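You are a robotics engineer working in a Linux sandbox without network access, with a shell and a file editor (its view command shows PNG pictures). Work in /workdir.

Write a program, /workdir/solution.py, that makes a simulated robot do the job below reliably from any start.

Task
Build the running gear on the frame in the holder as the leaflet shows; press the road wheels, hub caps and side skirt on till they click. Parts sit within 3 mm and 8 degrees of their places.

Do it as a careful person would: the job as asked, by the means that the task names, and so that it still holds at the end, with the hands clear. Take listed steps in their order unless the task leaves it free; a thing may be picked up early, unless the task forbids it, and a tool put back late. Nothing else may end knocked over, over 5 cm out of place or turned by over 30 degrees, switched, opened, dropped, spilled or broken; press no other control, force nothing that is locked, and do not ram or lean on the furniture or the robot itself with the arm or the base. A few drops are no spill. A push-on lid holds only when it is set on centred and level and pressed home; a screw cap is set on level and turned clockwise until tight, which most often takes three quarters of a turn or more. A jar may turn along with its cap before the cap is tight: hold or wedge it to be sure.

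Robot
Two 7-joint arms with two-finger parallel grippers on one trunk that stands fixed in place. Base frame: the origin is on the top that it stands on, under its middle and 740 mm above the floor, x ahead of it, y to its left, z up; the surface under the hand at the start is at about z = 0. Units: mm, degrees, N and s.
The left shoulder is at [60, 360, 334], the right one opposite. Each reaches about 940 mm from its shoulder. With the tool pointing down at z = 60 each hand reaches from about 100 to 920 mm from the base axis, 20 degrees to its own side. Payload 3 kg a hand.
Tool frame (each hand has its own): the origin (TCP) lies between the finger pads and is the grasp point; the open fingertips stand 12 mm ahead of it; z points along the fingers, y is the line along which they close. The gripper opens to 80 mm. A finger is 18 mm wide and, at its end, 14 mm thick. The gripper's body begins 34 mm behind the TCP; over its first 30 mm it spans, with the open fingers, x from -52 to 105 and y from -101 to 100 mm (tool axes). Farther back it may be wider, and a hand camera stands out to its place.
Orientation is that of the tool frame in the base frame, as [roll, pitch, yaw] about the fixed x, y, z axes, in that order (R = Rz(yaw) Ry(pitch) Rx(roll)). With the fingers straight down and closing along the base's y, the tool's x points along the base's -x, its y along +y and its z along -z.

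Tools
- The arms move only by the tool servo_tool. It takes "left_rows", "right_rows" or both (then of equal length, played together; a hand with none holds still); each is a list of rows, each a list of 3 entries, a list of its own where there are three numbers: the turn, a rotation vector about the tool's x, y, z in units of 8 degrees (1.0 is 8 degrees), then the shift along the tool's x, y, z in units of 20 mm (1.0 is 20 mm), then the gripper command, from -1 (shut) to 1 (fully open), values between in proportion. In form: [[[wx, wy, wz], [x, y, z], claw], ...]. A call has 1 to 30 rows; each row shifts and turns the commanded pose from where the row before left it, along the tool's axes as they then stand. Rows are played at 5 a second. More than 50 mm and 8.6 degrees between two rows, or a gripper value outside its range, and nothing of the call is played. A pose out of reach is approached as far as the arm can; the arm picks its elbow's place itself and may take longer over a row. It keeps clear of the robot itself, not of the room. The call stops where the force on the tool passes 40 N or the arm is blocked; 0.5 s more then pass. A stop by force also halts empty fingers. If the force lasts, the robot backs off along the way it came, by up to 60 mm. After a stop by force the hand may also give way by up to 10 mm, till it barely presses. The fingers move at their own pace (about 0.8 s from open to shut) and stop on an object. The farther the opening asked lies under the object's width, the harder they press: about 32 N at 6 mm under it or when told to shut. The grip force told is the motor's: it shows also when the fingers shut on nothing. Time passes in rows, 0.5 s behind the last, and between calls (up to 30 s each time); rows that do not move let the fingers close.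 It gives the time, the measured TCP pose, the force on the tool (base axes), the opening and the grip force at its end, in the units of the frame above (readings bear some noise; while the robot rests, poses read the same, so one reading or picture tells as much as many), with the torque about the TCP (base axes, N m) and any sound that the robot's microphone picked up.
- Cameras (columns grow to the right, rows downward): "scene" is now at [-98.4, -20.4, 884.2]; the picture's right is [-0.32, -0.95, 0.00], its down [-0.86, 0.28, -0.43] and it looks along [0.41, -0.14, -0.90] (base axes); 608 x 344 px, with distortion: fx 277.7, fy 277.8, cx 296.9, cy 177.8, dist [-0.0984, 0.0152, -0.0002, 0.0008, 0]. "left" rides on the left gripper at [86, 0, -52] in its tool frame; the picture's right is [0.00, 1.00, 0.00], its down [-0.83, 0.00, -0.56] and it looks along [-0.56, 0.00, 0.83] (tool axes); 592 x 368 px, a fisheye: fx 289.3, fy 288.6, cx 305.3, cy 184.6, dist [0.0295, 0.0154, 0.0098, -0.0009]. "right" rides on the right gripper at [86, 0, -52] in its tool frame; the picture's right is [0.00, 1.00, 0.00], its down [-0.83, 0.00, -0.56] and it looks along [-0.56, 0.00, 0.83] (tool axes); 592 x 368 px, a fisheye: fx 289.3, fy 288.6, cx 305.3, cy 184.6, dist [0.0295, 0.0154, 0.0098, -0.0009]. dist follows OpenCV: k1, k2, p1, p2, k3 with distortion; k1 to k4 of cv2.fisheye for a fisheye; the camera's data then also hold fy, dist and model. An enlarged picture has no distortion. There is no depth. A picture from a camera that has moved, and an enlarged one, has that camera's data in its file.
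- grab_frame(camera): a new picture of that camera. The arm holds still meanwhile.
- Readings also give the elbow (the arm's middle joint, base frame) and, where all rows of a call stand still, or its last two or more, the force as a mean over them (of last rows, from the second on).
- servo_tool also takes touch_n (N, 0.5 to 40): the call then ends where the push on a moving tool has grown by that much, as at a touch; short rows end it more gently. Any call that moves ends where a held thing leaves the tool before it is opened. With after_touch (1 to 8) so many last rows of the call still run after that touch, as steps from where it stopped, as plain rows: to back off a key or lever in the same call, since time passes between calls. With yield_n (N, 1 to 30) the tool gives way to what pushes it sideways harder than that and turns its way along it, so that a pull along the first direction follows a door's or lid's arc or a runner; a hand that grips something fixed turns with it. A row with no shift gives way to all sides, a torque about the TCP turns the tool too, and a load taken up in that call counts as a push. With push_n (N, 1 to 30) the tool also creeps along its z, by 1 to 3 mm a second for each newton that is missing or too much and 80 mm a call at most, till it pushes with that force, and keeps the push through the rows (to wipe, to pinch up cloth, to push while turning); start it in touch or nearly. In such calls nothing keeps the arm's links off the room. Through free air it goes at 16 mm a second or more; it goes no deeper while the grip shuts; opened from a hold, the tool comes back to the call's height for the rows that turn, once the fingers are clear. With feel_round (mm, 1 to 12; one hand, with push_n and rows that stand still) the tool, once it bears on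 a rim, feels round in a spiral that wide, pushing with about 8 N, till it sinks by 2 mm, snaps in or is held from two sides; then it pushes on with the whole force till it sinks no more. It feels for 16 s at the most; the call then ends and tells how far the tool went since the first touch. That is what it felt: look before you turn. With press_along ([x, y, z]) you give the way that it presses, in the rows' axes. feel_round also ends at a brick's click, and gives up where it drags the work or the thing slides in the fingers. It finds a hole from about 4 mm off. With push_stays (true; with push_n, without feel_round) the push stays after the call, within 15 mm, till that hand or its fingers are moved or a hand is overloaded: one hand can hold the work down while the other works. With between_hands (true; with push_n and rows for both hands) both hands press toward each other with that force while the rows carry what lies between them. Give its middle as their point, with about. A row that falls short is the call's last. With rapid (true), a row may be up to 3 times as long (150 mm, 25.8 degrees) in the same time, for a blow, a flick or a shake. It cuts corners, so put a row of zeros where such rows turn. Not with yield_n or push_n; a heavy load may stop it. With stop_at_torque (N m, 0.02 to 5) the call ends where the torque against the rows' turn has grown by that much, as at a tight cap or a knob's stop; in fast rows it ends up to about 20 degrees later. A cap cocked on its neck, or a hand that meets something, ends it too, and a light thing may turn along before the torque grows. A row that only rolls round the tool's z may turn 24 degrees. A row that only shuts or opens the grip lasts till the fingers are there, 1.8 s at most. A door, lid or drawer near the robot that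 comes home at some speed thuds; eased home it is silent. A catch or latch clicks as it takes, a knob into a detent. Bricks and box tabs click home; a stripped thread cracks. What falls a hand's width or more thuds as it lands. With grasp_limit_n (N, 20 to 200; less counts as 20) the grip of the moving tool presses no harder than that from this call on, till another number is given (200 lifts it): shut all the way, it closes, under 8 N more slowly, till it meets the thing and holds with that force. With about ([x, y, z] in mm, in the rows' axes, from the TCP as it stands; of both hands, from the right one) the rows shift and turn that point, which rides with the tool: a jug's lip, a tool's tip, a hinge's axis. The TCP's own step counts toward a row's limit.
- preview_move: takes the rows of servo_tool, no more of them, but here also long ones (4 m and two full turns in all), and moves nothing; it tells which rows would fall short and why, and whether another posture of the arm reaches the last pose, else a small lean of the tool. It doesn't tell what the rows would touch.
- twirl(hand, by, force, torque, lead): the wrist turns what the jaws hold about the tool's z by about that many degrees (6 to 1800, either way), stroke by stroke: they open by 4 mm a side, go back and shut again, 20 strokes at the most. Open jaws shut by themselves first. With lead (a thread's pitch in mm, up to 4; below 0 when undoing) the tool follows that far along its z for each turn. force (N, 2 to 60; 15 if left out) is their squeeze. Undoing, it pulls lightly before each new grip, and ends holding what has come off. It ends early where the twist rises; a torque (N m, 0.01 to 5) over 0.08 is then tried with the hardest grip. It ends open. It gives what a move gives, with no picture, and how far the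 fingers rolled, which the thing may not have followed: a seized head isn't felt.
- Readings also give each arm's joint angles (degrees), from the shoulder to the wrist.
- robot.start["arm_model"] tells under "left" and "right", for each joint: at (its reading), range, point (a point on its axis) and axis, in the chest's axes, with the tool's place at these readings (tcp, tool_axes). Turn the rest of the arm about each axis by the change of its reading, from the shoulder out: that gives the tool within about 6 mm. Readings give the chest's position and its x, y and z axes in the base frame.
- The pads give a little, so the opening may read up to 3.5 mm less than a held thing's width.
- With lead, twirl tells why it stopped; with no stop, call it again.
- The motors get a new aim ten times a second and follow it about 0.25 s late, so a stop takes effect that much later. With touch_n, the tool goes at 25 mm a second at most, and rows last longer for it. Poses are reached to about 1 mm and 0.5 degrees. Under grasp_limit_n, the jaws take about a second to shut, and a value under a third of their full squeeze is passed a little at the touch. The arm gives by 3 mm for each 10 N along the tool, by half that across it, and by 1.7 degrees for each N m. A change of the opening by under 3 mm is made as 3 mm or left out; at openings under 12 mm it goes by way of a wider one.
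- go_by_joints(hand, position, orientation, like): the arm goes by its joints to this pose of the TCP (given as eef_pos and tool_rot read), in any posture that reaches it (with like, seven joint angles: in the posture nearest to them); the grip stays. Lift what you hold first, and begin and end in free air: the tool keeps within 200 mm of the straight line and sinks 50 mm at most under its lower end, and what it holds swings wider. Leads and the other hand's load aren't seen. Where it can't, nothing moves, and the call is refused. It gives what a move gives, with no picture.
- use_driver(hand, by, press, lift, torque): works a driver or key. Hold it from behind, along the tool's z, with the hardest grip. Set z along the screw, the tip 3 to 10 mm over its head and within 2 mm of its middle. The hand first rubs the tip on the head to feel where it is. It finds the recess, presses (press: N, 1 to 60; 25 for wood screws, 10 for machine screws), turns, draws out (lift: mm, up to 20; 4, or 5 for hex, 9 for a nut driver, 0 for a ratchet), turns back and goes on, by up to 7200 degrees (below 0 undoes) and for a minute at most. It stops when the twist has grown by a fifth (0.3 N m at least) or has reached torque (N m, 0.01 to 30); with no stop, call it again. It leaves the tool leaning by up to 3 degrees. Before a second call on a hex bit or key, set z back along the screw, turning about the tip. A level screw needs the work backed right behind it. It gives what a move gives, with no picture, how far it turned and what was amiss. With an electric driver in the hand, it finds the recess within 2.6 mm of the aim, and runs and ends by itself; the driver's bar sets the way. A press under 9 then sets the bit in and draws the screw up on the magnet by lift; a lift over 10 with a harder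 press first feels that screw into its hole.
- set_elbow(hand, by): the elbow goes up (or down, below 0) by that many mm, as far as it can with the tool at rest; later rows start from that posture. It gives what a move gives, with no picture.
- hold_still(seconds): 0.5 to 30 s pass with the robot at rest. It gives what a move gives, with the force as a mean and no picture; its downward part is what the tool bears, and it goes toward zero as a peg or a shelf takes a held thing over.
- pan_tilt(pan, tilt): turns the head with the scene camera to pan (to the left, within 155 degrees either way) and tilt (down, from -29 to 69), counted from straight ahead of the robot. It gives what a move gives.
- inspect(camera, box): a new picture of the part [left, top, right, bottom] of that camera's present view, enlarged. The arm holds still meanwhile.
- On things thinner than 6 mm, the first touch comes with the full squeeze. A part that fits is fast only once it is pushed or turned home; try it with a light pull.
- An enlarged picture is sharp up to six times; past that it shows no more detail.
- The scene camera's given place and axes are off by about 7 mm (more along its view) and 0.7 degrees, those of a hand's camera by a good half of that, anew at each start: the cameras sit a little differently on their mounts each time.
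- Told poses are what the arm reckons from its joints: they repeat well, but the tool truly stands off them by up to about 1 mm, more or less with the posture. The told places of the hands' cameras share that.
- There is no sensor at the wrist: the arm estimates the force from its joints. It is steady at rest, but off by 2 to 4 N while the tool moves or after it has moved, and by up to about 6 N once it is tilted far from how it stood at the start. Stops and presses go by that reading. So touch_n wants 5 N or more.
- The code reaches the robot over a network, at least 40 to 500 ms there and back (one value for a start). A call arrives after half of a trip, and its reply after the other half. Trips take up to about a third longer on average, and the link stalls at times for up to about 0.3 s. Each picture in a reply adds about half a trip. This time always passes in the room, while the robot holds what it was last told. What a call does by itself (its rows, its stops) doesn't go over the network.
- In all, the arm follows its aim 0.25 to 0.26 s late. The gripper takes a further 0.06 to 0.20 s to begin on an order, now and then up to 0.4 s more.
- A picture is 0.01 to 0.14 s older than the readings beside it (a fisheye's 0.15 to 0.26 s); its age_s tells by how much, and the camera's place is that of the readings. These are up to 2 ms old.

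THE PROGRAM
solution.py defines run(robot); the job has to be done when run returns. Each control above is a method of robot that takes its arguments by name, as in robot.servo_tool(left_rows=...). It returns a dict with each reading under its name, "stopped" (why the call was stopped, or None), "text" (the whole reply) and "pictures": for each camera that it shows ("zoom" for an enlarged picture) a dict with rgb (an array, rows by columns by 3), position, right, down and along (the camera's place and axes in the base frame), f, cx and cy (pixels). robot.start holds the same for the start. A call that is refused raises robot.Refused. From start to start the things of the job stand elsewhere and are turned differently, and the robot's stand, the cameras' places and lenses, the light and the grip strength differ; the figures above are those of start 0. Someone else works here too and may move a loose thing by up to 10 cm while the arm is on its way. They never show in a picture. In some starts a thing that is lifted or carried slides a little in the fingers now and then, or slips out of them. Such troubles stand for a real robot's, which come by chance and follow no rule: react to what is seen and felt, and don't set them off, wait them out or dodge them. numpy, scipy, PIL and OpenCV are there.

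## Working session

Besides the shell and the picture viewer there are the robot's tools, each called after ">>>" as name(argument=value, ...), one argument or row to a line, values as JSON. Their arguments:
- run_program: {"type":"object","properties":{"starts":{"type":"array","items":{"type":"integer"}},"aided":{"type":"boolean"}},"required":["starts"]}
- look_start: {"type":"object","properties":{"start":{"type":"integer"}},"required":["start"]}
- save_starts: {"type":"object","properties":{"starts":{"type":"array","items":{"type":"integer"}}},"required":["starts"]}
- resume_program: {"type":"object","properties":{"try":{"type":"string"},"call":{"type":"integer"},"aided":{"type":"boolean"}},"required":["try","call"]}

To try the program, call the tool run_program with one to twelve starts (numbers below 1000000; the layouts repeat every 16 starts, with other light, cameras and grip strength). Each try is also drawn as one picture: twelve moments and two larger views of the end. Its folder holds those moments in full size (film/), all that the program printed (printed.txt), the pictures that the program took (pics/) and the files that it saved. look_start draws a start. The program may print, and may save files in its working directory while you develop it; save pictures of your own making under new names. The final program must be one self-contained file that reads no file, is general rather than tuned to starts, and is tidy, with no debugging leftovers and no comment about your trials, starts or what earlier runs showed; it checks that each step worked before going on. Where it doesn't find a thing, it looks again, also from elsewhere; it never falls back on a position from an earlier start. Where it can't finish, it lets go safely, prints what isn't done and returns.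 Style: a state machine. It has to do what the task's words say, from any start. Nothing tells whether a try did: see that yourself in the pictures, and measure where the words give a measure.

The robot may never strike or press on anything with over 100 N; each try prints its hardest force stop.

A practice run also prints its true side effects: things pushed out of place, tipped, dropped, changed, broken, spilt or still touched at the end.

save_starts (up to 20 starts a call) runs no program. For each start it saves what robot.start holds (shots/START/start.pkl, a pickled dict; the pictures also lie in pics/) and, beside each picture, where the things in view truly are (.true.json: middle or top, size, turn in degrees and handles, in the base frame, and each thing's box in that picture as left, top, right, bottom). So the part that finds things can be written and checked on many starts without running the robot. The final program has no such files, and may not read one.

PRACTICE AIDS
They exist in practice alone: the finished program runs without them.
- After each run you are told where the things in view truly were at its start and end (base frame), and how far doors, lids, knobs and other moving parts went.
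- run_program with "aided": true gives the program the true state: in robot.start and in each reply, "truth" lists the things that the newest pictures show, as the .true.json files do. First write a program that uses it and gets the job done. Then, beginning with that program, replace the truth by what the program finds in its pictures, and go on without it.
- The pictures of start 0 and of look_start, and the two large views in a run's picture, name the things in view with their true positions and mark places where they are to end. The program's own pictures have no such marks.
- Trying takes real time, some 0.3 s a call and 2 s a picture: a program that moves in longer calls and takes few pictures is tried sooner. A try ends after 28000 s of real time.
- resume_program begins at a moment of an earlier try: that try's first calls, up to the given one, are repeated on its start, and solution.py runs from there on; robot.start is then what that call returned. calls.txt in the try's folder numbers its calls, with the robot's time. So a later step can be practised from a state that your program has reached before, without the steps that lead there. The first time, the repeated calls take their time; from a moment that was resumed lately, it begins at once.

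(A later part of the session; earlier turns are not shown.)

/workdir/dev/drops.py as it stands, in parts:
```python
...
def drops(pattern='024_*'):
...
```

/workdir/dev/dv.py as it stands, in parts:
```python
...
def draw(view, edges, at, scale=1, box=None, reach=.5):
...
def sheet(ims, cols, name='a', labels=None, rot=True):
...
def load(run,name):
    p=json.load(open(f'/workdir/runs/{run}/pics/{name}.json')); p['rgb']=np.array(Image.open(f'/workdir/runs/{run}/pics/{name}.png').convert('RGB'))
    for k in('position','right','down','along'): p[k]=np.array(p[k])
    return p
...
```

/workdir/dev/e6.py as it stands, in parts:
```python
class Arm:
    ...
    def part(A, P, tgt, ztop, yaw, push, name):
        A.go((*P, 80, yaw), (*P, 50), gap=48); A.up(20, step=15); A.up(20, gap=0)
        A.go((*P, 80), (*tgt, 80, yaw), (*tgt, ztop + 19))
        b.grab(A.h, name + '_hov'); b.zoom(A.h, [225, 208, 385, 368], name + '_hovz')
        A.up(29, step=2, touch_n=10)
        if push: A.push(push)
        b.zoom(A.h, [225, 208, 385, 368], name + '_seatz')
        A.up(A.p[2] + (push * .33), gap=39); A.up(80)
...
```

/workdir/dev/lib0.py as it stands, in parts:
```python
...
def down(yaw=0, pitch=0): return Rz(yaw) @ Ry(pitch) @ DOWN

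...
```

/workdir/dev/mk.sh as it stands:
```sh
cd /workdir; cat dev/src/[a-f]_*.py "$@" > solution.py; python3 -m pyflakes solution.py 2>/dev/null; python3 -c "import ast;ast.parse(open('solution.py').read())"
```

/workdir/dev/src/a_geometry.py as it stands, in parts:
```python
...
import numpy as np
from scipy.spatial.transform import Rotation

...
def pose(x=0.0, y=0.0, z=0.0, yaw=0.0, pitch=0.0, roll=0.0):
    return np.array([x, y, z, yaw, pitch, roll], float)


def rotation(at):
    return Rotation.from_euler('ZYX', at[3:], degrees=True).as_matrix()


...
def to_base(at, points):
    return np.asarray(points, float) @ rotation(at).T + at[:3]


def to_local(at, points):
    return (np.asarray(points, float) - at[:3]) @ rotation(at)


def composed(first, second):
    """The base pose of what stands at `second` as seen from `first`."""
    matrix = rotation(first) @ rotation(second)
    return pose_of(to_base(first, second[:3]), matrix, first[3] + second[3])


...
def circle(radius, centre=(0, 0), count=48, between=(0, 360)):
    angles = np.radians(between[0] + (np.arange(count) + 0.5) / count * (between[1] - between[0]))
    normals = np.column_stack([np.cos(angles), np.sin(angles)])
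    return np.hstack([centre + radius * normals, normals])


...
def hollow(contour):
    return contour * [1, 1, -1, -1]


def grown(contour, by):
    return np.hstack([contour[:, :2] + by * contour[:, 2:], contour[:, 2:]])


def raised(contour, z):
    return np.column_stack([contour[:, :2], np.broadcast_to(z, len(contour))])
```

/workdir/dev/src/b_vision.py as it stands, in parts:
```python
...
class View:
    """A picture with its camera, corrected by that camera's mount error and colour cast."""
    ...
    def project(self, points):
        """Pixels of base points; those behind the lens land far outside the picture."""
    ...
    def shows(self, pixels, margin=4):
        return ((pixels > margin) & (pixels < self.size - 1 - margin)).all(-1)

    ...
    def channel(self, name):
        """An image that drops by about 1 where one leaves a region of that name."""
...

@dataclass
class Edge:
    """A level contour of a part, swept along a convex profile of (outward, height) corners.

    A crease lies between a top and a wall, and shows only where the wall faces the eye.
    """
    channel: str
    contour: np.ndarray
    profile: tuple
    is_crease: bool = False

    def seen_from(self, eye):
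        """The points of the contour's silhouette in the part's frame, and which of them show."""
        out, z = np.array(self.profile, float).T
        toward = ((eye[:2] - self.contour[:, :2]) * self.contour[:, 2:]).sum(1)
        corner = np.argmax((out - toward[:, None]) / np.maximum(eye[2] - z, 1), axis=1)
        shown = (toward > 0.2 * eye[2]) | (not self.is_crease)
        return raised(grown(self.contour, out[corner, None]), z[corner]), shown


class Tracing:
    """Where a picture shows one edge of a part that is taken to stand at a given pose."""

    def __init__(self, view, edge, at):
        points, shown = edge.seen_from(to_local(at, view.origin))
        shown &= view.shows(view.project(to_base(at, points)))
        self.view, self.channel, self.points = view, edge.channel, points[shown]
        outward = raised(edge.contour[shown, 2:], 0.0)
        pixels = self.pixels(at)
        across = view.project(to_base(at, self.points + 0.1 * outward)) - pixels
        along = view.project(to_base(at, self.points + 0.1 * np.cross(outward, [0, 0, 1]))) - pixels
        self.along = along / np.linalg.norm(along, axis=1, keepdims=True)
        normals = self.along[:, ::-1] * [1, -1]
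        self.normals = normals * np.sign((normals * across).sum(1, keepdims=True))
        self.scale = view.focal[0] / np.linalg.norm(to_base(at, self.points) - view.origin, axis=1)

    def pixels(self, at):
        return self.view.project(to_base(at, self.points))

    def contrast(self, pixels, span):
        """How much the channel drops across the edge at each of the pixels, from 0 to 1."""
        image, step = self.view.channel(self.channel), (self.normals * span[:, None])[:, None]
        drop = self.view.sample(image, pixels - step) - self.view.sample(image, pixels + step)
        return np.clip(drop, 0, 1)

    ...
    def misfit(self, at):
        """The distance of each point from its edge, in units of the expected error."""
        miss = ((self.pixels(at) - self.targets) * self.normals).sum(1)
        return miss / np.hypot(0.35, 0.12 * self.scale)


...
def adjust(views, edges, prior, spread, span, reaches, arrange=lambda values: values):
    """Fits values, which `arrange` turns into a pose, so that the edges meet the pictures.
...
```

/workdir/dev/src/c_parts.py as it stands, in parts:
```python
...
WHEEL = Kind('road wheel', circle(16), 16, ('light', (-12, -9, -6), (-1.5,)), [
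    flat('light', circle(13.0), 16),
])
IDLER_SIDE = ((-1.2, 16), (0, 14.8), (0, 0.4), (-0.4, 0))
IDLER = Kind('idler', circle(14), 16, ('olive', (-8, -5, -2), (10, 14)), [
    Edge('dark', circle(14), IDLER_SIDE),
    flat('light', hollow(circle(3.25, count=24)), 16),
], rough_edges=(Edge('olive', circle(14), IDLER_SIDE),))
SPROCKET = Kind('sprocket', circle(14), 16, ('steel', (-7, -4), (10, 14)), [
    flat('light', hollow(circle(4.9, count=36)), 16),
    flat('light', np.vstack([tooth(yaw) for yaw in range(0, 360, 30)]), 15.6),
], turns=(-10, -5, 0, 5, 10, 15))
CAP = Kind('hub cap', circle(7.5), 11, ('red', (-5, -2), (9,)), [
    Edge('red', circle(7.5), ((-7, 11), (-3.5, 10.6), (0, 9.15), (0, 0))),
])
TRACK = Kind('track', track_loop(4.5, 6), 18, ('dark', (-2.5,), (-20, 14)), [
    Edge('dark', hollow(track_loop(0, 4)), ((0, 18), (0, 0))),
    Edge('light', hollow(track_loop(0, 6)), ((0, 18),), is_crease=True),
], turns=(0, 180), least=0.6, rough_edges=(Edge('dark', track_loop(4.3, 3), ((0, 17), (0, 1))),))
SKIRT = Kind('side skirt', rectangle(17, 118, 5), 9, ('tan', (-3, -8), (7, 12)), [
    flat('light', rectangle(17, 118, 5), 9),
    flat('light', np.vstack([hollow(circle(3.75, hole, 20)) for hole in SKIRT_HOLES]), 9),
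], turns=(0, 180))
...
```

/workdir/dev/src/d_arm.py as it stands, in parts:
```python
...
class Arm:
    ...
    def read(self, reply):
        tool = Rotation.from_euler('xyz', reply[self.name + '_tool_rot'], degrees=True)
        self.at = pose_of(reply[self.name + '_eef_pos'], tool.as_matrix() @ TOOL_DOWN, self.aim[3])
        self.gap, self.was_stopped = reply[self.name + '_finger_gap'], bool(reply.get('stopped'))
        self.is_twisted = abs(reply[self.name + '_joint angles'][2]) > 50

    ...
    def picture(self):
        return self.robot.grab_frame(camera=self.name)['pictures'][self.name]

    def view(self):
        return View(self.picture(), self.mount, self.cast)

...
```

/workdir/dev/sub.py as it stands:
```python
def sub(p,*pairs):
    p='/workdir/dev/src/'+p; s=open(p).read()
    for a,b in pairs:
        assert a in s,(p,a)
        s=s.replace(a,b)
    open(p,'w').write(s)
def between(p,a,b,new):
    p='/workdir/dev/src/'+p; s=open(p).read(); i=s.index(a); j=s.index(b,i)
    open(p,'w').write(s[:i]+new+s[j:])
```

>>> run_program(
  starts=[33,34,35,36,38,40,43,45],
  aided=true,
)

```text
start 33: the program ran to its end; ended at 500 s after 306 calls; force stops 0; side effects: none; picture: runs/027_start33/film.png
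truly, at the start (base frame, mm): smooth idler middle [423.0, 333.0, 14.0], turned -87.0 degrees; toothed sprocket middle [463.0, -362.0, 14.0], turned -85.0 degrees; moulded track middle [184.0, 42.0, 9.0], turned 93.0 degrees; big road wheel middle [308.0, 254.0, 14.0], turned -87.0 degrees; big road wheel middle [388.0, 259.0, 14.0], turned -87.0 degrees; big road wheel middle [468.0, 264.0, 14.0], turned -87.0 degrees; big road wheel middle [338.0, -301.0, 14.0], turned -85.0 degrees; big road wheel middle [417.0, -294.0, 14.0], turned -85.0 degrees; big road wheel middle [497.0, -287.0, 14.0], turned -85.0 degrees; hub cap middle [343.0, 328.0, 11.0], turned -87.0 degrees; hub cap middle [384.0, -369.0, 11.0], turned -85.0 degrees; side skirt middle [501.0, 15.0, 6.0], turned 98.0 degrees; leaflet middle [650.0, 10.0, 133.0], turned -91.0 degrees; blue kitting tray middle [385.0, 295.0, 7.0], turned -87.0 degrees; track side frame middle [380.0, -10.0, 25.0], turned -90.0 degrees
truly, at the end (base frame, mm): smooth idler middle [345.0, 98.0, 22.0], turned 14.0 degrees; toothed sprocket middle [426.0, -266.0, 20.0], turned -173.0 degrees; moulded track middle [184.0, 42.0, 9.0], turned 93.0 degrees; big road wheel middle [369.0, -110.0, 23.0], turned -102.0 degrees; big road wheel middle [410.0, 4.0, 22.0], turned -108.0 degrees; big road wheel middle [383.0, 73.0, 22.0], turned -121.0 degrees; big road wheel middle [405.0, -77.0, 30.0], turned -147.0 degrees; big road wheel middle [374.0, -346.0, 22.0], turned -18.0 degrees; big road wheel middle [369.0, -30.0, 23.0], turned -85.0 degrees; hub cap middle [351.0, 229.0, 11.0], turned -122.0 degrees; hub cap middle [317.0, -201.0, 7.0], turned -67.0 degrees; side skirt middle [501.0, 15.0, 6.0], turned 98.0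 degrees; blue kitting tray middle [420.0, -330.0, 7.0], turned -85.0 degrees
Not done: track, side skirt

start 34: the program ran to its end; ended at 441 s after 304 calls; force stops 0; side effects: none; picture: runs/027_start34/film.png
truly, at the start (base frame, mm): smooth idler middle [398.0, 272.0, 14.0], turned -112.0 degrees; toothed sprocket middle [515.0, -436.0, 14.0], turned -87.0 degrees; moulded track middle [132.0, -104.0, 9.0], turned -97.0 degrees; big road wheel middle [259.0, 250.0, 14.0], turned -112.0 degrees; big road wheel middle [334.0, 220.0, 14.0], turned -112.0 degrees; big road wheel middle [408.0, 191.0, 14.0], turned -112.0 degrees; big road wheel middle [391.0, -370.0, 14.0], turned -87.0 degrees; big road wheel middle [471.0, -366.0, 14.0], turned -87.0 degrees; big road wheel middle [551.0, -362.0, 14.0], turned -87.0 degrees; hub cap middle [323.0, 302.0, 11.0], turned -112.0 degrees; hub cap middle [435.0, -440.0, 11.0], turned -87.0 degrees; side skirt middle [465.0, -63.0, 6.0], turned -82.0 degrees; leaflet middle [648.0, -59.0, 133.0], turned -92.0 degrees; blue kitting tray middle [347.0, 254.0, 7.0], turned -112.0 degrees; track side frame middle [380.0, -60.0, 25.0], turned -90.0 degrees
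truly, at the end (base frame, mm): smooth idler middle [443.0, 107.0, 13.0], turned -18.0 degrees; toothed sprocket middle [501.0, -561.0, 8.0], turned -107.0 degrees; moulded track middle [189.0, -91.0, 10.0], turned -97.0 degrees; big road wheel middle [369.0, -160.0, 23.0], turned -127.0 degrees; big road wheel middle [369.0, -40.0, 23.0], turned -111.0 degrees; big road wheel middle [369.0, 0.0, 23.0], turned -108.0 degrees; big road wheel middle [369.0, 40.0, 23.0], turned -71.0 degrees; big road wheel middle [397.0, -87.0, 30.0], turned -104.0 degrees; big road wheel middle [295.0, -69.0, 10.0], turned 133.0 degrees; hub cap middle [401.0, 48.0, 19.0], turned 44.0 degrees; hub cap middle [309.0, -198.0, 7.0], turned -103.0 degrees; side skirt middle [465.0, -63.0, 6.0], turned -82.0 degrees
Not done: track, side skirt

start 35: the program ran to its end; ended at 523 s after 322 calls; force stops 0; side effects: none; picture: runs/027_start35/film.png
truly, at the start (base frame, mm): smooth idler middle [466.0, 369.0, 14.0], turned -82.0 degrees; toothed sprocket middle [420.0, -396.0, 14.0], turned -86.0 degrees; moulded track middle [130.0, -7.0, 9.0], turned -81.0 degrees; big road wheel middle [357.0, 282.0, 14.0], turned -82.0 degrees; big road wheel middle [436.0, 293.0, 14.0], turned -82.0 degrees; big road wheel middle [515.0, 303.0, 14.0], turned -82.0 degrees; big road wheel middle [296.0, -332.0, 14.0], turned -86.0 degrees; big road wheel middle [375.0, -327.0, 14.0], turned -86.0 degrees; big road wheel middle [455.0, -322.0, 14.0], turned -86.0 degrees; hub cap middle [387.0, 359.0, 11.0], turned -82.0 degrees; hub cap middle [340.0, -401.0, 11.0], turned -86.0 degrees; side skirt middle [284.0, 13.0, 6.0], turned -84.0 degrees; leaflet middle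 [644.0, -17.0, 133.0], turned -89.0 degrees; blue kitting tray middle [431.0, 328.0, 7.0], turned -82.0 degrees; track side frame middle [380.0, -10.0, 25.0], turned -90.0 degrees
truly, at the end (base frame, mm): smooth idler middle [396.0, 95.0, 22.0], turned 124.0 degrees; toothed sprocket middle [396.0, -191.0, 17.0], turned -141.0 degrees; moulded track middle [128.0, -7.0, 9.0], turned -82.0 degrees; big road wheel middle [369.0, 10.0, 23.0], turned -78.0 degrees; big road wheel middle [369.0, 50.0, 23.0], turned -81.0 degrees; big road wheel middle [461.0, 240.0, 18.0], turned 13.0 degrees; big road wheel middle [326.0, -256.0, 10.0], turned -73.0 degrees; big road wheel middle [495.0, -74.0, 18.0], turned -6.0 degrees; big road wheel middle [458.0, -135.0, 10.0], turned -29.0 degrees; hub cap middle [384.0, 226.0, 7.0], turned 88.0 degrees; hub cap middle [395.0, -329.0, 11.0], turned -81.0 degrees; side skirt middle [284.0, 13.0, 6.0], turned -84.0 degrees; blue kitting tray middle [378.0, -363.0, 7.0], turned -86.0 degrees; blue kitting tray middle [431.0, 328.0, 7.0], turned -82.0 degrees
Not done: track, side skirt

start 36: the program ran to its end; ended at 494 s after 309 calls; force stops 0; side effects: none; picture: runs/027_start36/film.png
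truly, at the start (base frame, mm): smooth idler middle [317.0, 344.0, 14.0], turned -70.0 degrees; toothed sprocket middle [482.0, -399.0, 14.0], turned -96.0 degrees; moulded track middle [199.0, -12.0, 10.0], turned 113.0 degrees; big road wheel middle [230.0, 235.0, 14.0], turned -70.0 degrees; big road wheel middle [305.0, 263.0, 14.0], turned -70.0 degrees; big road wheel middle [380.0, 291.0, 14.0], turned -70.0 degrees; big road wheel middle [370.0, -316.0, 14.0], turned -96.0 degrees; big road wheel middle [450.0, -324.0, 14.0], turned -96.0 degrees; big road wheel middle [529.0, -332.0, 14.0], turned -96.0 degrees; hub cap middle [403.0, -391.0, 11.0], turned -96.0 degrees; side skirt middle [497.0, 62.0, 6.0], turned -95.0 degrees; leaflet middle [648.0, -10.0, 133.0], turned -90.0 degrees; blue kitting tray middle [292.0, 297.0, 7.0], turned -70.0 degrees; track side frame middle [380.0, -10.0, 25.0], turned -90.0 degrees
truly, at the end (base frame, mm): smooth idler middle [310.0, 329.0, 14.0], turned 85.0 degrees; toothed sprocket middle [482.0, -357.0, 14.0], turned 122.0 degrees; moulded track middle [199.0, -13.0, 10.0], turned 114.0 degrees; big road wheel middle [134.0, 153.0, 8.0], turned 177.0 degrees; big road wheel middle [295.0, 166.0, 10.0], turned -1.0 degrees; big road wheel middle [369.0, 10.0, 23.0], turned -70.0 degrees; big road wheel middle [369.0, 50.0, 23.0], turned -96.0 degrees; big road wheel middle [273.0, 107.0, 10.0], turned 95.0 degrees; big road wheel middle [389.0, -48.0, 30.0], turned 160.0 degrees; hub cap middle [495.0, -68.0, 9.0], turned -63.0 degrees; hub cap middle [403.0, 90.0, 19.0], turned 127.0 degrees; side skirt middle [497.0, 62.0, 6.0], turned -95.0 degrees; blue kitting tray middle [446.0, -360.0, 7.0], turned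 -96.0 degrees
Not done: track, side skirt

start 38: the program ran to its end; ended at 516 s after 306 calls; force stops 0; side effects: none; picture: runs/027_start38/film.png
truly, at the start (base frame, mm): smooth idler middle [454.0, 385.0, 14.0], turned -74.0 degrees; toothed sprocket middle [372.0, -367.0, 14.0], turned -91.0 degrees; moulded track middle [202.0, 4.0, 10.0], turned 90.0 degrees; big road wheel middle [358.0, 283.0, 14.0], turned -74.0 degrees; big road wheel middle [435.0, 305.0, 14.0], turned -74.0 degrees; big road wheel middle [512.0, 326.0, 14.0], turned -74.0 degrees; big road wheel middle [253.0, -293.0, 14.0], turned -91.0 degrees; big road wheel middle [333.0, -294.0, 14.0], turned -91.0 degrees; big road wheel middle [413.0, -296.0, 14.0], turned -91.0 degrees; hub cap middle [377.0, 363.0, 11.0], turned -74.0 degrees; hub cap middle [292.0, -366.0, 11.0], turned -91.0 degrees; side skirt middle [510.0, -26.0, 6.0], turned -92.0 degrees; leaflet middle [648.0, -10.0, 133.0], turned -90.0 degrees; blue kitting tray middle [426.0, 339.0, 7.0], turned -74.0 degrees; track side frame middle [380.0, -10.0, 25.0], turned -90.0 degrees
truly, at the end (base frame, mm): smooth idler middle [355.0, 215.0, 10.0], turned -108.0 degrees; toothed sprocket middle [395.0, -394.0, 14.0], turned 110.0 degrees; moulded track middle [202.0, 5.0, 10.0], turned 90.0 degrees; big road wheel middle [369.0, 10.0, 23.0], turned -74.0 degrees; big road wheel middle [369.0, 50.0, 23.0], turned -74.0 degrees; big road wheel middle [369.0, 90.0, 23.0], turned -59.0 degrees; big road wheel middle [369.0, -110.0, 23.0], turned -77.0 degrees; big road wheel middle [444.0, -90.0, 18.0], turned 11.0 degrees; big road wheel middle [284.0, -74.0, 10.0], turned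 -147.0 degrees; hub cap middle [395.0, -143.0, 19.0], turned 16.0 degrees; side skirt middle [510.0, -26.0, 6.0], turned -92.0 degrees; blue kitting tray middle [426.0, 339.0, 7.0], turned -74.0 degrees
Not done: track, side skirt

start 40: the program ran to its end; ended at 478 s after 307 calls; force stops 0; side effects: none; picture: runs/027_start40/film.png
truly, at the start (base frame, mm): smooth idler middle [339.0, 373.0, 14.0], turned -83.0 degrees; toothed sprocket middle [324.0, -377.0, 14.0], turned -101.0 degrees; moulded track middle [233.0, 3.0, 11.0], turned -92.0 degrees; big road wheel middle [229.0, 287.0, 14.0], turned -83.0 degrees; big road wheel middle [309.0, 297.0, 14.0], turned -83.0 degrees; big road wheel middle [388.0, 307.0, 14.0], turned -83.0 degrees; big road wheel middle [221.0, -283.0, 14.0], turned -101.0 degrees; big road wheel middle [299.0, -298.0, 14.0], turned -101.0 degrees; big road wheel middle [378.0, -314.0, 14.0], turned -101.0 degrees; hub cap middle [260.0, 364.0, 11.0], turned -83.0 degrees; side skirt middle [478.0, 73.0, 6.0], turned -94.0 degrees; leaflet middle [642.0, -15.0, 133.0], turned -92.0 degrees; track side frame middle [380.0, -10.0, 25.0], turned -90.0 degrees; blue kitting tray middle [304.0, 333.0, 7.0], turned -83.0 degrees; red tape gun middle [158.0, 704.0, 29.0], turned 10.0 degrees
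truly, at the end (base frame, mm): smooth idler middle [337.0, 345.0, 14.0], turned 77.0 degrees; toothed sprocket middle [270.0, -142.0, 10.0], turned -39.0 degrees; moulded track middle [232.0, 2.0, 11.0], turned -92.0 degrees; big road wheel middle [279.0, 1.0, 10.0], turned 116.0 degrees; big road wheel middle [336.0, 220.0, 10.0], turned 98.0 degrees; big road wheel middle [369.0, 10.0, 23.0], turned -80.0 degrees; big road wheel middle [275.0, -26.0, 17.0], turned -179.0 degrees; big road wheel middle [369.0, -30.0, 23.0], turned -104.0 degrees; big road wheel middle [276.0, -51.0, 18.0], turned 92.0 degrees; hub cap middle [445.0, -13.0, 7.0], turned -37.0 degrees; side skirt middle [478.0, 73.0, 6.0], turned -94.0 degrees
Not done: track, side skirt

start 43: the program ran to its end; ended at 451 s after 309 calls; force stops 0; side effects: none; picture: runs/027_start43/film.png
truly, at the start (base frame, mm): smooth idler middle [395.0, 376.0, 14.0], turned -85.0 degrees; toothed sprocket middle [443.0, -406.0, 14.0], turned -101.0 degrees; moulded track middle [191.0, 50.0, 10.0], turned -88.0 degrees; big road wheel middle [281.0, 294.0, 14.0], turned -85.0 degrees; big road wheel middle [361.0, 301.0, 14.0], turned -85.0 degrees; big road wheel middle [441.0, 307.0, 14.0], turned -85.0 degrees; big road wheel middle [340.0, -312.0, 14.0], turned -101.0 degrees; big road wheel middle [418.0, -327.0, 14.0], turned -101.0 degrees; big road wheel middle [497.0, -343.0, 14.0], turned -101.0 degrees; hub cap middle [315.0, 369.0, 11.0], turned -85.0 degrees; hub cap middle [365.0, -390.0, 11.0], turned -101.0 degrees; side skirt middle [488.0, -75.0, 6.0], turned -93.0 degrees; leaflet middle [639.0, 7.0, 133.0], turned -92.0 degrees; track side frame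 middle [380.0, -10.0, 25.0], turned -90.0 degrees; blue kitting tray middle [358.0, 336.0, 7.0], turned -85.0 degrees
truly, at the end (base frame, mm): smooth idler middle [387.0, 167.0, 18.0], turned -55.0 degrees; toothed sprocket middle [449.0, -438.0, 14.0], turned 116.0 degrees; moulded track middle [190.0, 50.0, 10.0], turned -88.0 degrees; big road wheel middle [369.0, -110.0, 23.0], turned -99.0 degrees; big road wheel middle [474.0, 140.0, 10.0], turned 174.0 degrees; big road wheel middle [421.0, 192.0, 10.0], turned 34.0 degrees; big road wheel middle [357.0, -158.0, 30.0], turned 165.0 degrees; big road wheel middle [369.0, 90.0, 23.0], turned -88.0 degrees; big road wheel middle [369.0, -30.0, 23.0], turned -103.0 degrees; hub cap middle [388.0, -87.0, 19.0], turned 29.0 degrees; hub cap middle [391.0, 119.0, 20.0], turned -66.0 degrees; side skirt middle [488.0, -75.0, 6.0], turned -93.0 degrees; blue kitting tray middle [411.0, -363.0, 7.0], turned -102.0 degrees; blue kitting tray middle [358.0, 336.0, 7.0], turned -85.0 degrees
Not done: track, side skirt

start 45: the program ran to its end; ended at 493 s after 321 calls; force stops 1, the hardest at 40 N; side effects: none; picture: runs/027_start45/film.png
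truly, at the start (base frame, mm): smooth idler middle [538.0, 411.0, 14.0], turned -97.0 degrees; toothed sprocket middle [335.0, -321.0, 14.0], turned -91.0 degrees; moulded track middle [202.0, -10.0, 10.0], turned 112.0 degrees; big road wheel middle [411.0, 353.0, 14.0], turned -97.0 degrees; big road wheel middle [490.0, 344.0, 14.0], turned -97.0 degrees; big road wheel middle [570.0, 335.0, 14.0], turned -97.0 degrees; big road wheel middle [216.0, -247.0, 14.0], turned -91.0 degrees; big road wheel middle [296.0, -248.0, 14.0], turned -91.0 degrees; big road wheel middle [376.0, -249.0, 14.0], turned -91.0 degrees; hub cap middle [459.0, 420.0, 11.0], turned -97.0 degrees; hub cap middle [255.0, -319.0, 11.0], turned -91.0 degrees; side skirt middle [487.0, 88.0, 6.0], turned 96.0 degrees; blue kitting tray middle [494.0, 380.0, 7.0], turned -97.0 degrees; leaflet middle [648.0, 40.0, 133.0], turned -90.0 degrees; track side frame middle [380.0, 40.0, 25.0], turned -90.0 degrees; red tape gun middle [158.0, 754.0, 29.0], turned 10.0 degrees
truly, at the end (base frame, mm): smooth idler middle [356.0, 181.0, 28.0], turned -38.0 degrees; toothed sprocket middle [405.0, -75.0, 22.0], turned -123.0 degrees; moulded track middle [202.0, -10.0, 10.0], turned 113.0 degrees; big road wheel middle [402.0, 240.0, 12.0], turned 79.0 degrees; big road wheel middle [406.0, 175.0, 29.0], turned -178.0 degrees; big road wheel middle [407.0, -12.0, 22.0], turned -173.0 degrees; big road wheel middle [240.0, -241.0, 14.0], turned -82.0 degrees; big road wheel middle [360.0, -33.0, 28.0], turned -108.0 degrees; big road wheel middle [443.0, 83.0, 13.0], turned -30.0 degrees; hub cap middle [386.0, 225.0, 14.0], turned -69.0 degrees; hub cap middle [358.0, -113.0, 19.0], turned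 14.0 degrees; side skirt middle [487.0, 88.0, 6.0], turned 96.0 degrees
Not done: track, side skirt
```

```bash
cd /workdir; sh dev/mk.sh; cat > dev/dd.py <<'E'
exec(open('/workdir/dev/dv.py').read())
KINDS={k.name:k for k in (WHEEL,IDLER,SPROCKET,CAP,TRACK,SKIRT)}
DD=[]
for f in sorted(glob.glob('/workdir/runs/027_*/drops.pkl')):
    for d in pickle.load(open(f,'rb')):
        d['run']=f.split('/')[-2][-2:]; DD.append(d)
def views_of(d): return [View(p,d['mount'],d['cast']) for p in d['views']]
def crop(view,pt,half,size=150):
    q=view.project(np.array(pt,float))
    im=cv2.getRectSubPix(view.picture['rgb'],(2*half,2*half),(float(q[0]),float(q[1])))
    return cv2.resize(im,(size,size),interpolation=cv2.INTER_AREA)
E
cat > dev/t31.py <<'E'
exec(open('/workdir/dev/dd.py').read())
print(len(DD), DD[0]['views'][0]['rgb'].shape, DD[0]['views'][0]['f'], DD[0]['truth'])
print(Counter((d['kind'],int(round(d['truth']['tilt']/45)*45)) for d in DD))
D=[(i,d) for i,d in enumerate(DD) if d['truth']['tilt']>2 and d['views']]
sheet([crop(views_of(d)[len(d['views'])//2],d['truth']['centre'],150) for i,d in D],8,labels=[f"{i} {d['kind'][-5:]} {d['truth']['tilt']}" for i,d in D])
E
python3 dev/t31.py
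```

```text
61 (592, 592, 3) 807.5 {'name': 'big road wheel', 'centre': [409.0, 4.0, 22.0], 'size': [32.0, 32.0, 16.0], 'yaw': -108.0, 'tilt': 180, 'foot_top_z': [14.0, 30.0]}
Counter({('road wheel', 180): 9, ('road wheel', 0): 9, ('road wheel', 90): 8, ('hub cap', 0): 7, ('idler', 180): 5, ('hub cap', 180): 5, ('sprocket', 0): 4, ('hub cap', 90): 4, ('sprocket', 180): 3, ('road wheel', 135): 2, ('sprocket', 90): 1, ('road wheel', 45): 1, ('idler', 0): 1, ('idler', 45): 1, ('idler', 90): 1})
```

View /workdir/pics/a.png

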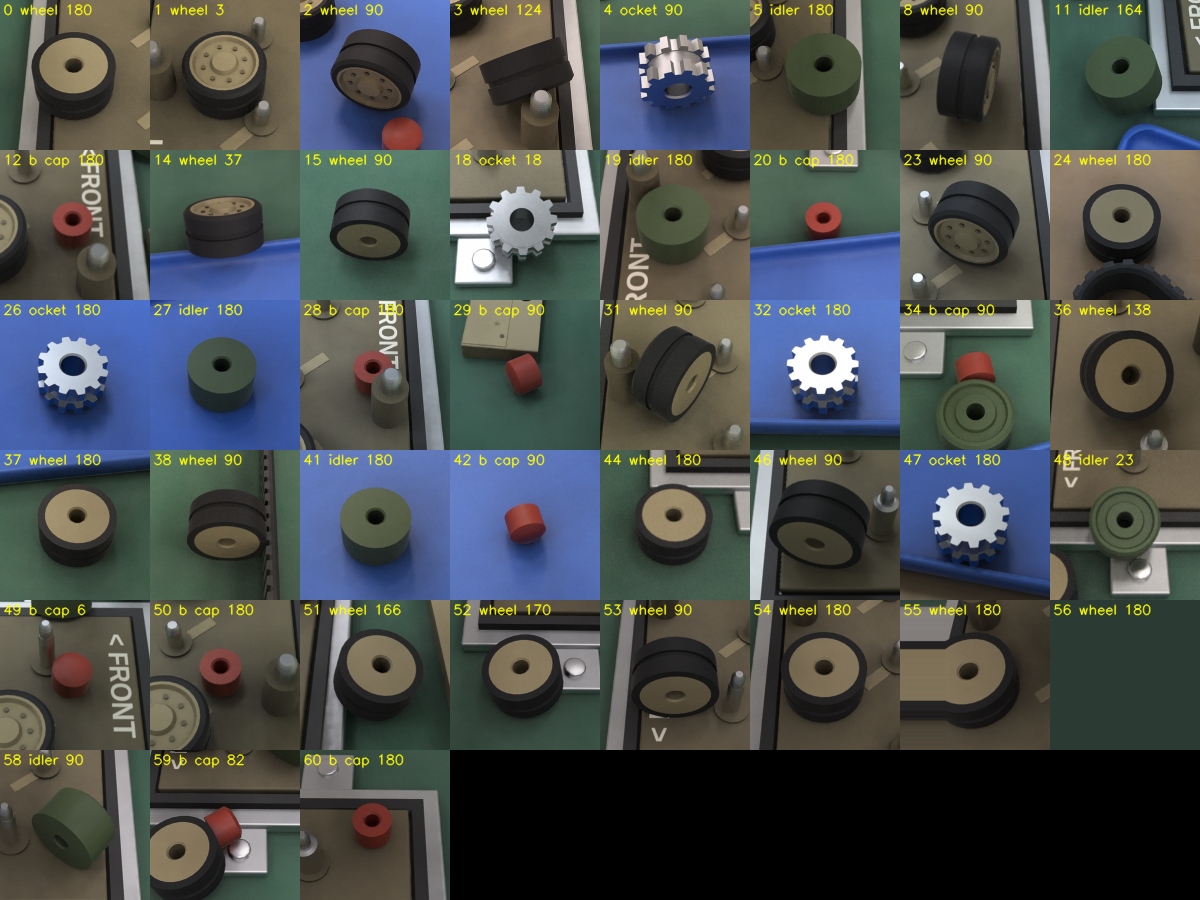

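```bash
cd /workdir; cp -r dev/src dev/src_v1; cat > dev/p1.py <<'E'
exec(open('/workdir/dev/sub.py').read())
between('b_vision.py','@dataclass\nclass Edge:','    def pixels(self, at):','''@dataclass
class Edge:
    """A level contour of a part, swept along a convex profile of (outward, height) corners.

    It shows from above, or from below if it faces down. A crease lies between a top and a wall,
    and shows only where the wall faces the eye. The slack is how true it is to the real part.
    """
    channel: str
    contour: np.ndarray
    profile: tuple
    is_crease: bool = False
    facing: int = 1
    slack: float = 0.12

    def seen_from(self, eye):
        """The points that show, in the part's frame, with the ways along the edge and outward."""
        out, z = np.array(self.profile, float).T
        toward = ((eye[:2] - self.contour[:, :2]) * self.contour[:, 2:]).sum(1)
        corner = np.argmax((out - toward[:, None]) / np.maximum(eye[2] - z, 1), axis=1)
        shown = (toward > 0.2 * eye[2]) | (not self.is_crease)
        shown &= self.facing * (eye[2] - z[0]) > 0.2 * np.linalg.norm(eye)
        points = raised(grown(self.contour, out[corner, None]), z[corner])[shown]
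        outward = raised(self.contour[shown, 2:], 0.0)
        return points, np.cross(outward, [0, 0, 1]), outward


class Silhouette(Edge):
    """The outline of a convex body, from whichever side it is seen."""

    def seen_from(self, eye):
        corners = np.vstack([raised(grown(self.contour, out), z) for out, z in self.profile])
        ahead = (corners - eye).mean(0, keepdims=True)
        spots = (corners - eye) @ null_space(ahead) / ((corners - eye) @ ahead.T)
        ring = cv2.convexHull(spots.astype(np.float32), returnPoints=False)[:, 0]
        ring = np.append(ring, ring[0])
        run = np.cumsum(np.linalg.norm(spots[ring] - spots[np.roll(ring, 1)], axis=1))
        marks = np.linspace(0, run[-1], len(self.contour), endpoint=False)
        points = np.column_stack([np.interp(marks, run, values) for values in corners[ring].T])
        return points, np.roll(points, 1, 0) - np.roll(points, -1, 0), points - corners.mean(0)


class Tracing:
    """Where a picture shows one edge of a part that is taken to stand at a given pose."""

    def __init__(self, view, edge, at):
        points, along, outward = edge.seen_from(to_local(at, view.origin))
        shown = view.shows(view.project(to_base(at, points)))
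        self.view, self.edge, self.points = view, edge, points[shown]
        along, outward = (view.project(to_base(at, self.points + 0.1 * way[shown])) - self.pixels(at)
                          for way in (along, outward))
        self.along = along / np.linalg.norm(along, axis=1, keepdims=True)
        normals = self.along[:, ::-1] * [1, -1]
        self.normals = normals * np.sign((normals * outward).sum(1, keepdims=True))
        self.scale = view.focal[0] / np.linalg.norm(to_base(at, self.points) - view.origin, axis=1)

''')
sub('b_vision.py',('self.view.channel(self.channel)','self.view.channel(self.edge.channel)'),('np.hypot(0.35, 0.12 * self.scale)','np.hypot(0.35, self.edge.slack * self.scale)'))
sub('a_geometry.py',('from scipy.spatial','from scipy.linalg import null_space\nfrom scipy.spatial'))
E
python3 dev/p1.py
cat > dev/t32.py <<'E'
exec(open('/workdir/dev/dd.py').read())
from multiprocessing import Pool
def face(ch,c,z): return Edge(ch,c,((0,z),),facing=1 if z else -1,slack=.25)
def body(ch,r,prof): return Silhouette(ch,circle(r),prof,slack=.3)
def bore(r,z): return face('light',hollow(circle(r,count=16)),z)
ALL={WHEEL:[body('dark',16,((-.8,16),(0,15),(0,1),(-.8,0))),face('light',circle(13,count=32),16),face('light',circle(13,count=32),0),bore(3.2,0)],
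 IDLER:[body('olive',14,IDLER_SIDE),bore(3.25,16),bore(3.25,0)],
 SPROCKET:[Silhouette('steel',circle(13.2),((0,16),(0,0)),slack=.6),bore(4.9,16),bore(4.9,0)],
 CAP:[body('red',7.5,((-7,11),(-3.5,10.6),(0,9.15),(0,0))),bore(2.8,0)]}
def axis(at): return rotation(at)[:,2]
def fit(views,kind,mid):
    arr=lambda v: composed(v,pose(z=-kind.height/2))
    H=[(0,0),(0,180)]+[(y,t) for t in (45,90,135) for y in range(0,360,45)]
    fits=[adjust(views,ALL[kind],pose(*mid,y,0,t),(10,10,10,30,30,30),12,(4,3,2,1,.6),arr) for y,t in H]
    fits.sort(key=lambda f:-(2*f[1]-1)*f[2])
    return fits,arr
def one(i):
    d=DD[i]; kind=KINDS[d['kind']]; V=views_of(d)
    if not V: return None
    t0=time.time(); fits,arr=fit(V,kind,np.r_[d['guess'],18]); v,s,n=fits[0]
    other=next((f for f in fits if axis(f[0])@axis(v)<.9),None)
    tilt=np.degrees(np.arccos(axis(v)[2]))
    txt=f"{i:2d} {kind.name:10s} nv {len(V)} true {d['truth']['tilt']:3d} got {tilt:3.0f} err {v[:3]-d['truth']['centre']} sup {s:.2f} n {n:.2f} sc {(2*s-1)*n:.2f}"+(f" | next {(2*other[1]-1)*other[2]:.2f} ang {np.degrees(np.arccos(axis(other[0])@axis(v))):.0f}" if other else '')+f" {time.time()-t0:.1f}s"
    return txt,cv2.resize(draw(V[len(V)//2],ALL[kind],arr(v),1,300,.6),(150,150),interpolation=cv2.INTER_AREA)
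if __name__=='__main__':
    cv2.setNumThreads(0)
    R=[r for r in Pool(os.cpu_count()).map(one,range(len(DD))) if r]
    print('\n'.join(sorted((r[0] for r in R),key=lambda t:t[3:13])))
    sheet([r[1] for r in R],8,labels=[r[0][:2] for r in R],rot=False)
E
nproc; OMP_NUM_THREADS=1 python3 dev/t32.py
```

```text
2
 6 hub cap    nv 3 true   0 got   0 err [0.7  0.96 0.5 ] sup 1.00 n 0.75 sc 0.74 | next 0.50 ang 180 4.2s
 7 hub cap    nv 3 true   0 got   1 err [1.35 0.78 0.66] sup 0.99 n 0.75 sc 0.74 | next 0.49 ang 180 3.2s
12 hub cap    nv 3 true 180 got 178 err [-0.86 -0.84  0.22] sup 0.96 n 1.00 sc 0.92 | next 0.66 ang 178 3.6s
13 hub cap    nv 3 true   0 got   1 err [-1.31 -1.13  0.33] sup 0.97 n 0.75 sc 0.71 | next 0.46 ang 180 3.3s
20 hub cap    nv 3 true 180 got 177 err [ 0.58 -0.6  -0.26] sup 0.91 n 1.00 sc 0.82 | next 0.59 ang 177 3.1s
21 hub cap    nv 3 true   0 got   0 err [-1.96  0.41  0.62] sup 0.99 n 0.75 sc 0.73 | next 0.49 ang 180 2.5s
28 hub cap    nv 3 true 180 got 178 err [-0.63 -0.23  0.36] sup 0.86 n 1.00 sc 0.72 | next 0.47 ang 179 2.5s
29 hub cap    nv 3 true  90 got  90 err [-1.09 -0.42  0.7 ] sup 0.96 n 0.83 sc 0.76 | next 0.48 ang 177 2.6s
34 hub cap    nv 3 true  90 got  90 err [-0.16  0.05  0.62] sup 0.82 n 0.75 sc 0.48 | next 0.46 ang 177 3.6s
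35 hub cap    nv 3 true   0 got   0 err [-0.05  0.07  0.68] sup 0.98 n 0.75 sc 0.72 | next 0.46 ang 180 2.9s
42 hub cap    nv 3 true  90 got  89 err [ 0.39 -0.47  0.37] sup 0.96 n 0.75 sc 0.69 | next 0.51 ang 178 2.7s
43 hub cap    nv 3 true   0 got   1 err [-1.32  0.16  1.1 ] sup 0.98 n 0.75 sc 0.72 | next 0.47 ang 179 3.5s
49 hub cap    nv 3 true   6 got   2 err [-1.28  0.36 -0.07] sup 0.84 n 0.75 sc 0.51 | next 0.27 ang 178 3.8s
50 hub cap    nv 3 true 180 got 178 err [-1.46  0.49 -0.19] sup 0.85 n 1.00 sc 0.70 | next 0.50 ang 179 2.8s
59 hub cap    nv 3 true  82 got  78 err [-0.16  0.46  0.23] sup 0.71 n 0.83 sc 0.35 | next 0.16 ang 168 3.6s
60 hub cap    nv 3 true 180 got 179 err [ 0.8   0.92 -0.21] sup 0.99 n 1.00 sc 0.97 | next 0.74 ang 179 2.9s
 5 idler      nv 3 true 180 got 176 err [ 0.19 -0.12  0.2 ] sup 0.83 n 0.80 sc 0.52 | next 0.42 ang 179 3.1s
11 idler      nv 3 true 164 got 166 err [ 0.    0.26 -0.3 ] sup 0.79 n 0.80 sc 0.47 | next 0.45 ang 178 4.2s
19 idler      nv 3 true 180 got 177 err [ 0.58 -0.46 -0.6 ] sup 0.86 n 0.80 sc 0.58 | next 0.49 ang 178 3.0s
27 idler      nv 3 true 180 got 174 err [-0.88  0.74 -0.89] sup 0.35 n 0.80 sc -0.24 | next -0.25 ang 176 3.0s
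33 idler      nv 3 true   0 got   1 err [-0.53 -0.38 -0.31] sup 0.74 n 0.80 sc 0.38 | next 0.37 ang 178 4.6s
41 idler      nv 3 true 180 got 174 err [ 0.77  0.04 -0.9 ] sup 0.37 n 0.80 sc -0.20 | next -0.22 ang 176 2.7s
48 idler      nv 3 true  23 got  24 err [ 0.32 -0.06  0.66] sup 0.78 n 0.80 sc 0.45 | next 0.44 ang 179 4.3s
58 idler      nv 3 true  90 got  91 err [ 0.25  1.21 -0.06] sup 0.84 n 0.73 sc 0.50 | next 0.46 ang 180 2.4s
 0 road wheel nv 3 true 180 got 178 err [0.42 0.41 0.01] sup 0.93 n 0.75 sc 0.64 | next 0.57 ang 179 5.5s
 1 road wheel nv 3 true   3 got   4 err [-0.04 -0.02  0.51] sup 0.93 n 0.62 sc 0.54 | next 0.39 ang 180 5.7s
 2 road wheel nv 3 true  90 got  91 err [0.22 1.28 0.03] sup 0.95 n 0.54 sc 0.48 | next 0.41 ang 180 5.4s
 3 road wheel nv 3 true 124 got 125 err [0.57 1.03 0.61] sup 0.90 n 0.50 sc 0.40 | next 0.26 ang 178 3.9s
 8 road wheel nv 3 true  90 got  90 err [-1.66 -1.02  0.11] sup 0.90 n 0.58 sc 0.47 | next 0.42 ang 180 5.3s
 9 road wheel nv 3 true   0 got   0 err [-0.76 -0.7  -0.07] sup 1.00 n 0.62 sc 0.62 | next 0.50 ang 180 3.6s
14 road wheel nv 3 true  37 got  37 err [ 0.22 -0.16 -0.39] sup 0.97 n 0.62 sc 0.59 | next 0.48 ang 180 4.0s
15 road wheel nv 3 true  90 got  90 err [-1.72 -0.18 -0.22] sup 0.85 n 0.54 sc 0.38 | next 0.36 ang 179 5.1s
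16 road wheel nv 3 true   0 got   1 err [-1.26 -0.49  0.04] sup 0.96 n 0.62 sc 0.57 | next 0.45 ang 180 4.0s
17 road wheel nv 3 true   0 got   1 err [ 1.25  0.17 -0.66] sup 0.94 n 0.62 sc 0.55 | next 0.42 ang 180 4.6s
22 road wheel nv 3 true   0 got   0 err [-1.19  0.24 -0.43] sup 0.96 n 0.62 sc 0.58 | next 0.47 ang 180 4.9s
23 road wheel nv 3 true  90 got  90 err [-0.59 -0.28 -0.07] sup 0.95 n 0.54 sc 0.49 | next 0.41 ang 180 4.1s
24 road wheel nv 3 true 180 got 179 err [-1.62 -0.45  0.65] sup 0.94 n 0.75 sc 0.66 | next 0.59 ang 180 3.8s
25 road wheel nv 3 true   0 got   0 err [-0.85 -0.37 -0.31] sup 0.93 n 0.62 sc 0.54 | next 0.42 ang 180 4.7s
30 road wheel nv 3 true   0 got   1 err [-0.68  1.17 -0.34] sup 1.00 n 0.62 sc 0.62 | next 0.48 ang 180 4.4s
31 road wheel nv 3 true  90 got  90 err [ 0.28 -0.41  0.09] sup 0.90 n 0.62 sc 0.50 | next 0.49 ang 180 4.1s
36 road wheel nv 3 true 138 got 139 err [ 0.27 -0.16  0.71] sup 0.93 n 0.75 sc 0.65 | next 0.57 ang 180 5.4s
37 road wheel nv 3 true 180 got 179 err [ 0.81 -0.05 -0.16] sup 0.88 n 0.75 sc 0.56 | next 0.48 ang 180 6.4s
38 road wheel nv 3 true  90 got  90 err [-1.06  0.79  0.3 ] sup 0.78 n 0.62 sc 0.35 | next 0.35 ang 180 4.9s
39 road wheel nv 3 true   0 got   1 err [ 0.11 -0.66 -0.22] sup 0.85 n 0.62 sc 0.44 | next 0.30 ang 180 5.1s
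44 road wheel nv 3 true 180 got 179 err [ 0.9  -0.12  0.15] sup 0.89 n 0.75 sc 0.59 | next 0.48 ang 179 4.9s
45 road wheel nv 3 true   0 got   0 err [ 0.1  -0.13 -0.23] sup 0.99 n 0.62 sc 0.61 | next 0.49 ang 180 4.8s
46 road wheel nv 3 true  90 got  90 err [-1.47  0.2  -0.52] sup 0.92 n 0.54 sc 0.46 | next 0.44 ang 180 4.5s
51 road wheel nv 3 true 166 got 166 err [ 0.86 -0.18  0.33] sup 0.92 n 0.75 sc 0.62 | next 0.49 ang 180 4.5s
52 road wheel nv 3 true 170 got 171 err [0.38 0.64 0.31] sup 0.89 n 0.75 sc 0.58 | next 0.50 ang 180 5.7s
53 road wheel nv 3 true  90 got  90 err [ 0.01  1.51 -0.25] sup 0.91 n 0.75 sc 0.62 | next 0.58 ang 180 4.8s
54 road wheel nv 3 true 180 got 179 err [ 0.39  0.79 -0.34] sup 0.96 n 0.75 sc 0.70 | next 0.59 ang 180 3.6s
55 road wheel nv 3 true 180 got  30 err [-46.1  -19.13   6.  ] sup 0.93 n 0.62 sc 0.54 | next -0.04 ang 154 3.9s
56 road wheel nv 3 true 180 got   1 err [-165.4  -228.03   -8.74] sup 1.00 n 0.62 sc 0.62 | next 0.50 ang 180 3.5s
 4 sprocket   nv 3 true  90 got  84 err [0.24 1.45 0.26] sup 0.50 n 0.67 sc 0.01 | next -0.00 ang 180 4.2s
10 sprocket   nv 3 true   0 got   1 err [-1.34 -0.73  0.43] sup 0.43 n 0.80 sc -0.11 | next -0.12 ang 180 2.8s
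18 sprocket   nv 3 true  18 got 160 err [-1.78 -0.12  0.9 ] sup 0.42 n 0.80 sc -0.13 | next -0.15 ang 180 3.4s
26 sprocket   nv 3 true 180 got 166 err [-1.67  1.78 -0.55] sup 0.44 n 0.80 sc -0.09 | next -0.11 ang 180 3.3s
32 sprocket   nv 3 true 180 got  15 err [-1.67  2.25 -0.25] sup 0.44 n 0.80 sc -0.09 | next -0.14 ang 179 6.0s
40 sprocket   nv 3 true   0 got 179 err [-0.88  0.29  0.29] sup 0.47 n 0.80 sc -0.04 | next -0.06 ang 180 3.5s
47 sprocket   nv 3 true 180 got 163 err [-1.71  3.18 -1.31] sup 0.42 n 0.80 sc -0.12 | next -0.13 ang 179 3.2s
57 sprocket   nv 3 true   0 got   3 err [ 1.41  0.57 -0.26] sup 0.46 n 0.80 sc -0.07 | next -0.07 ang 175 2.3s
```

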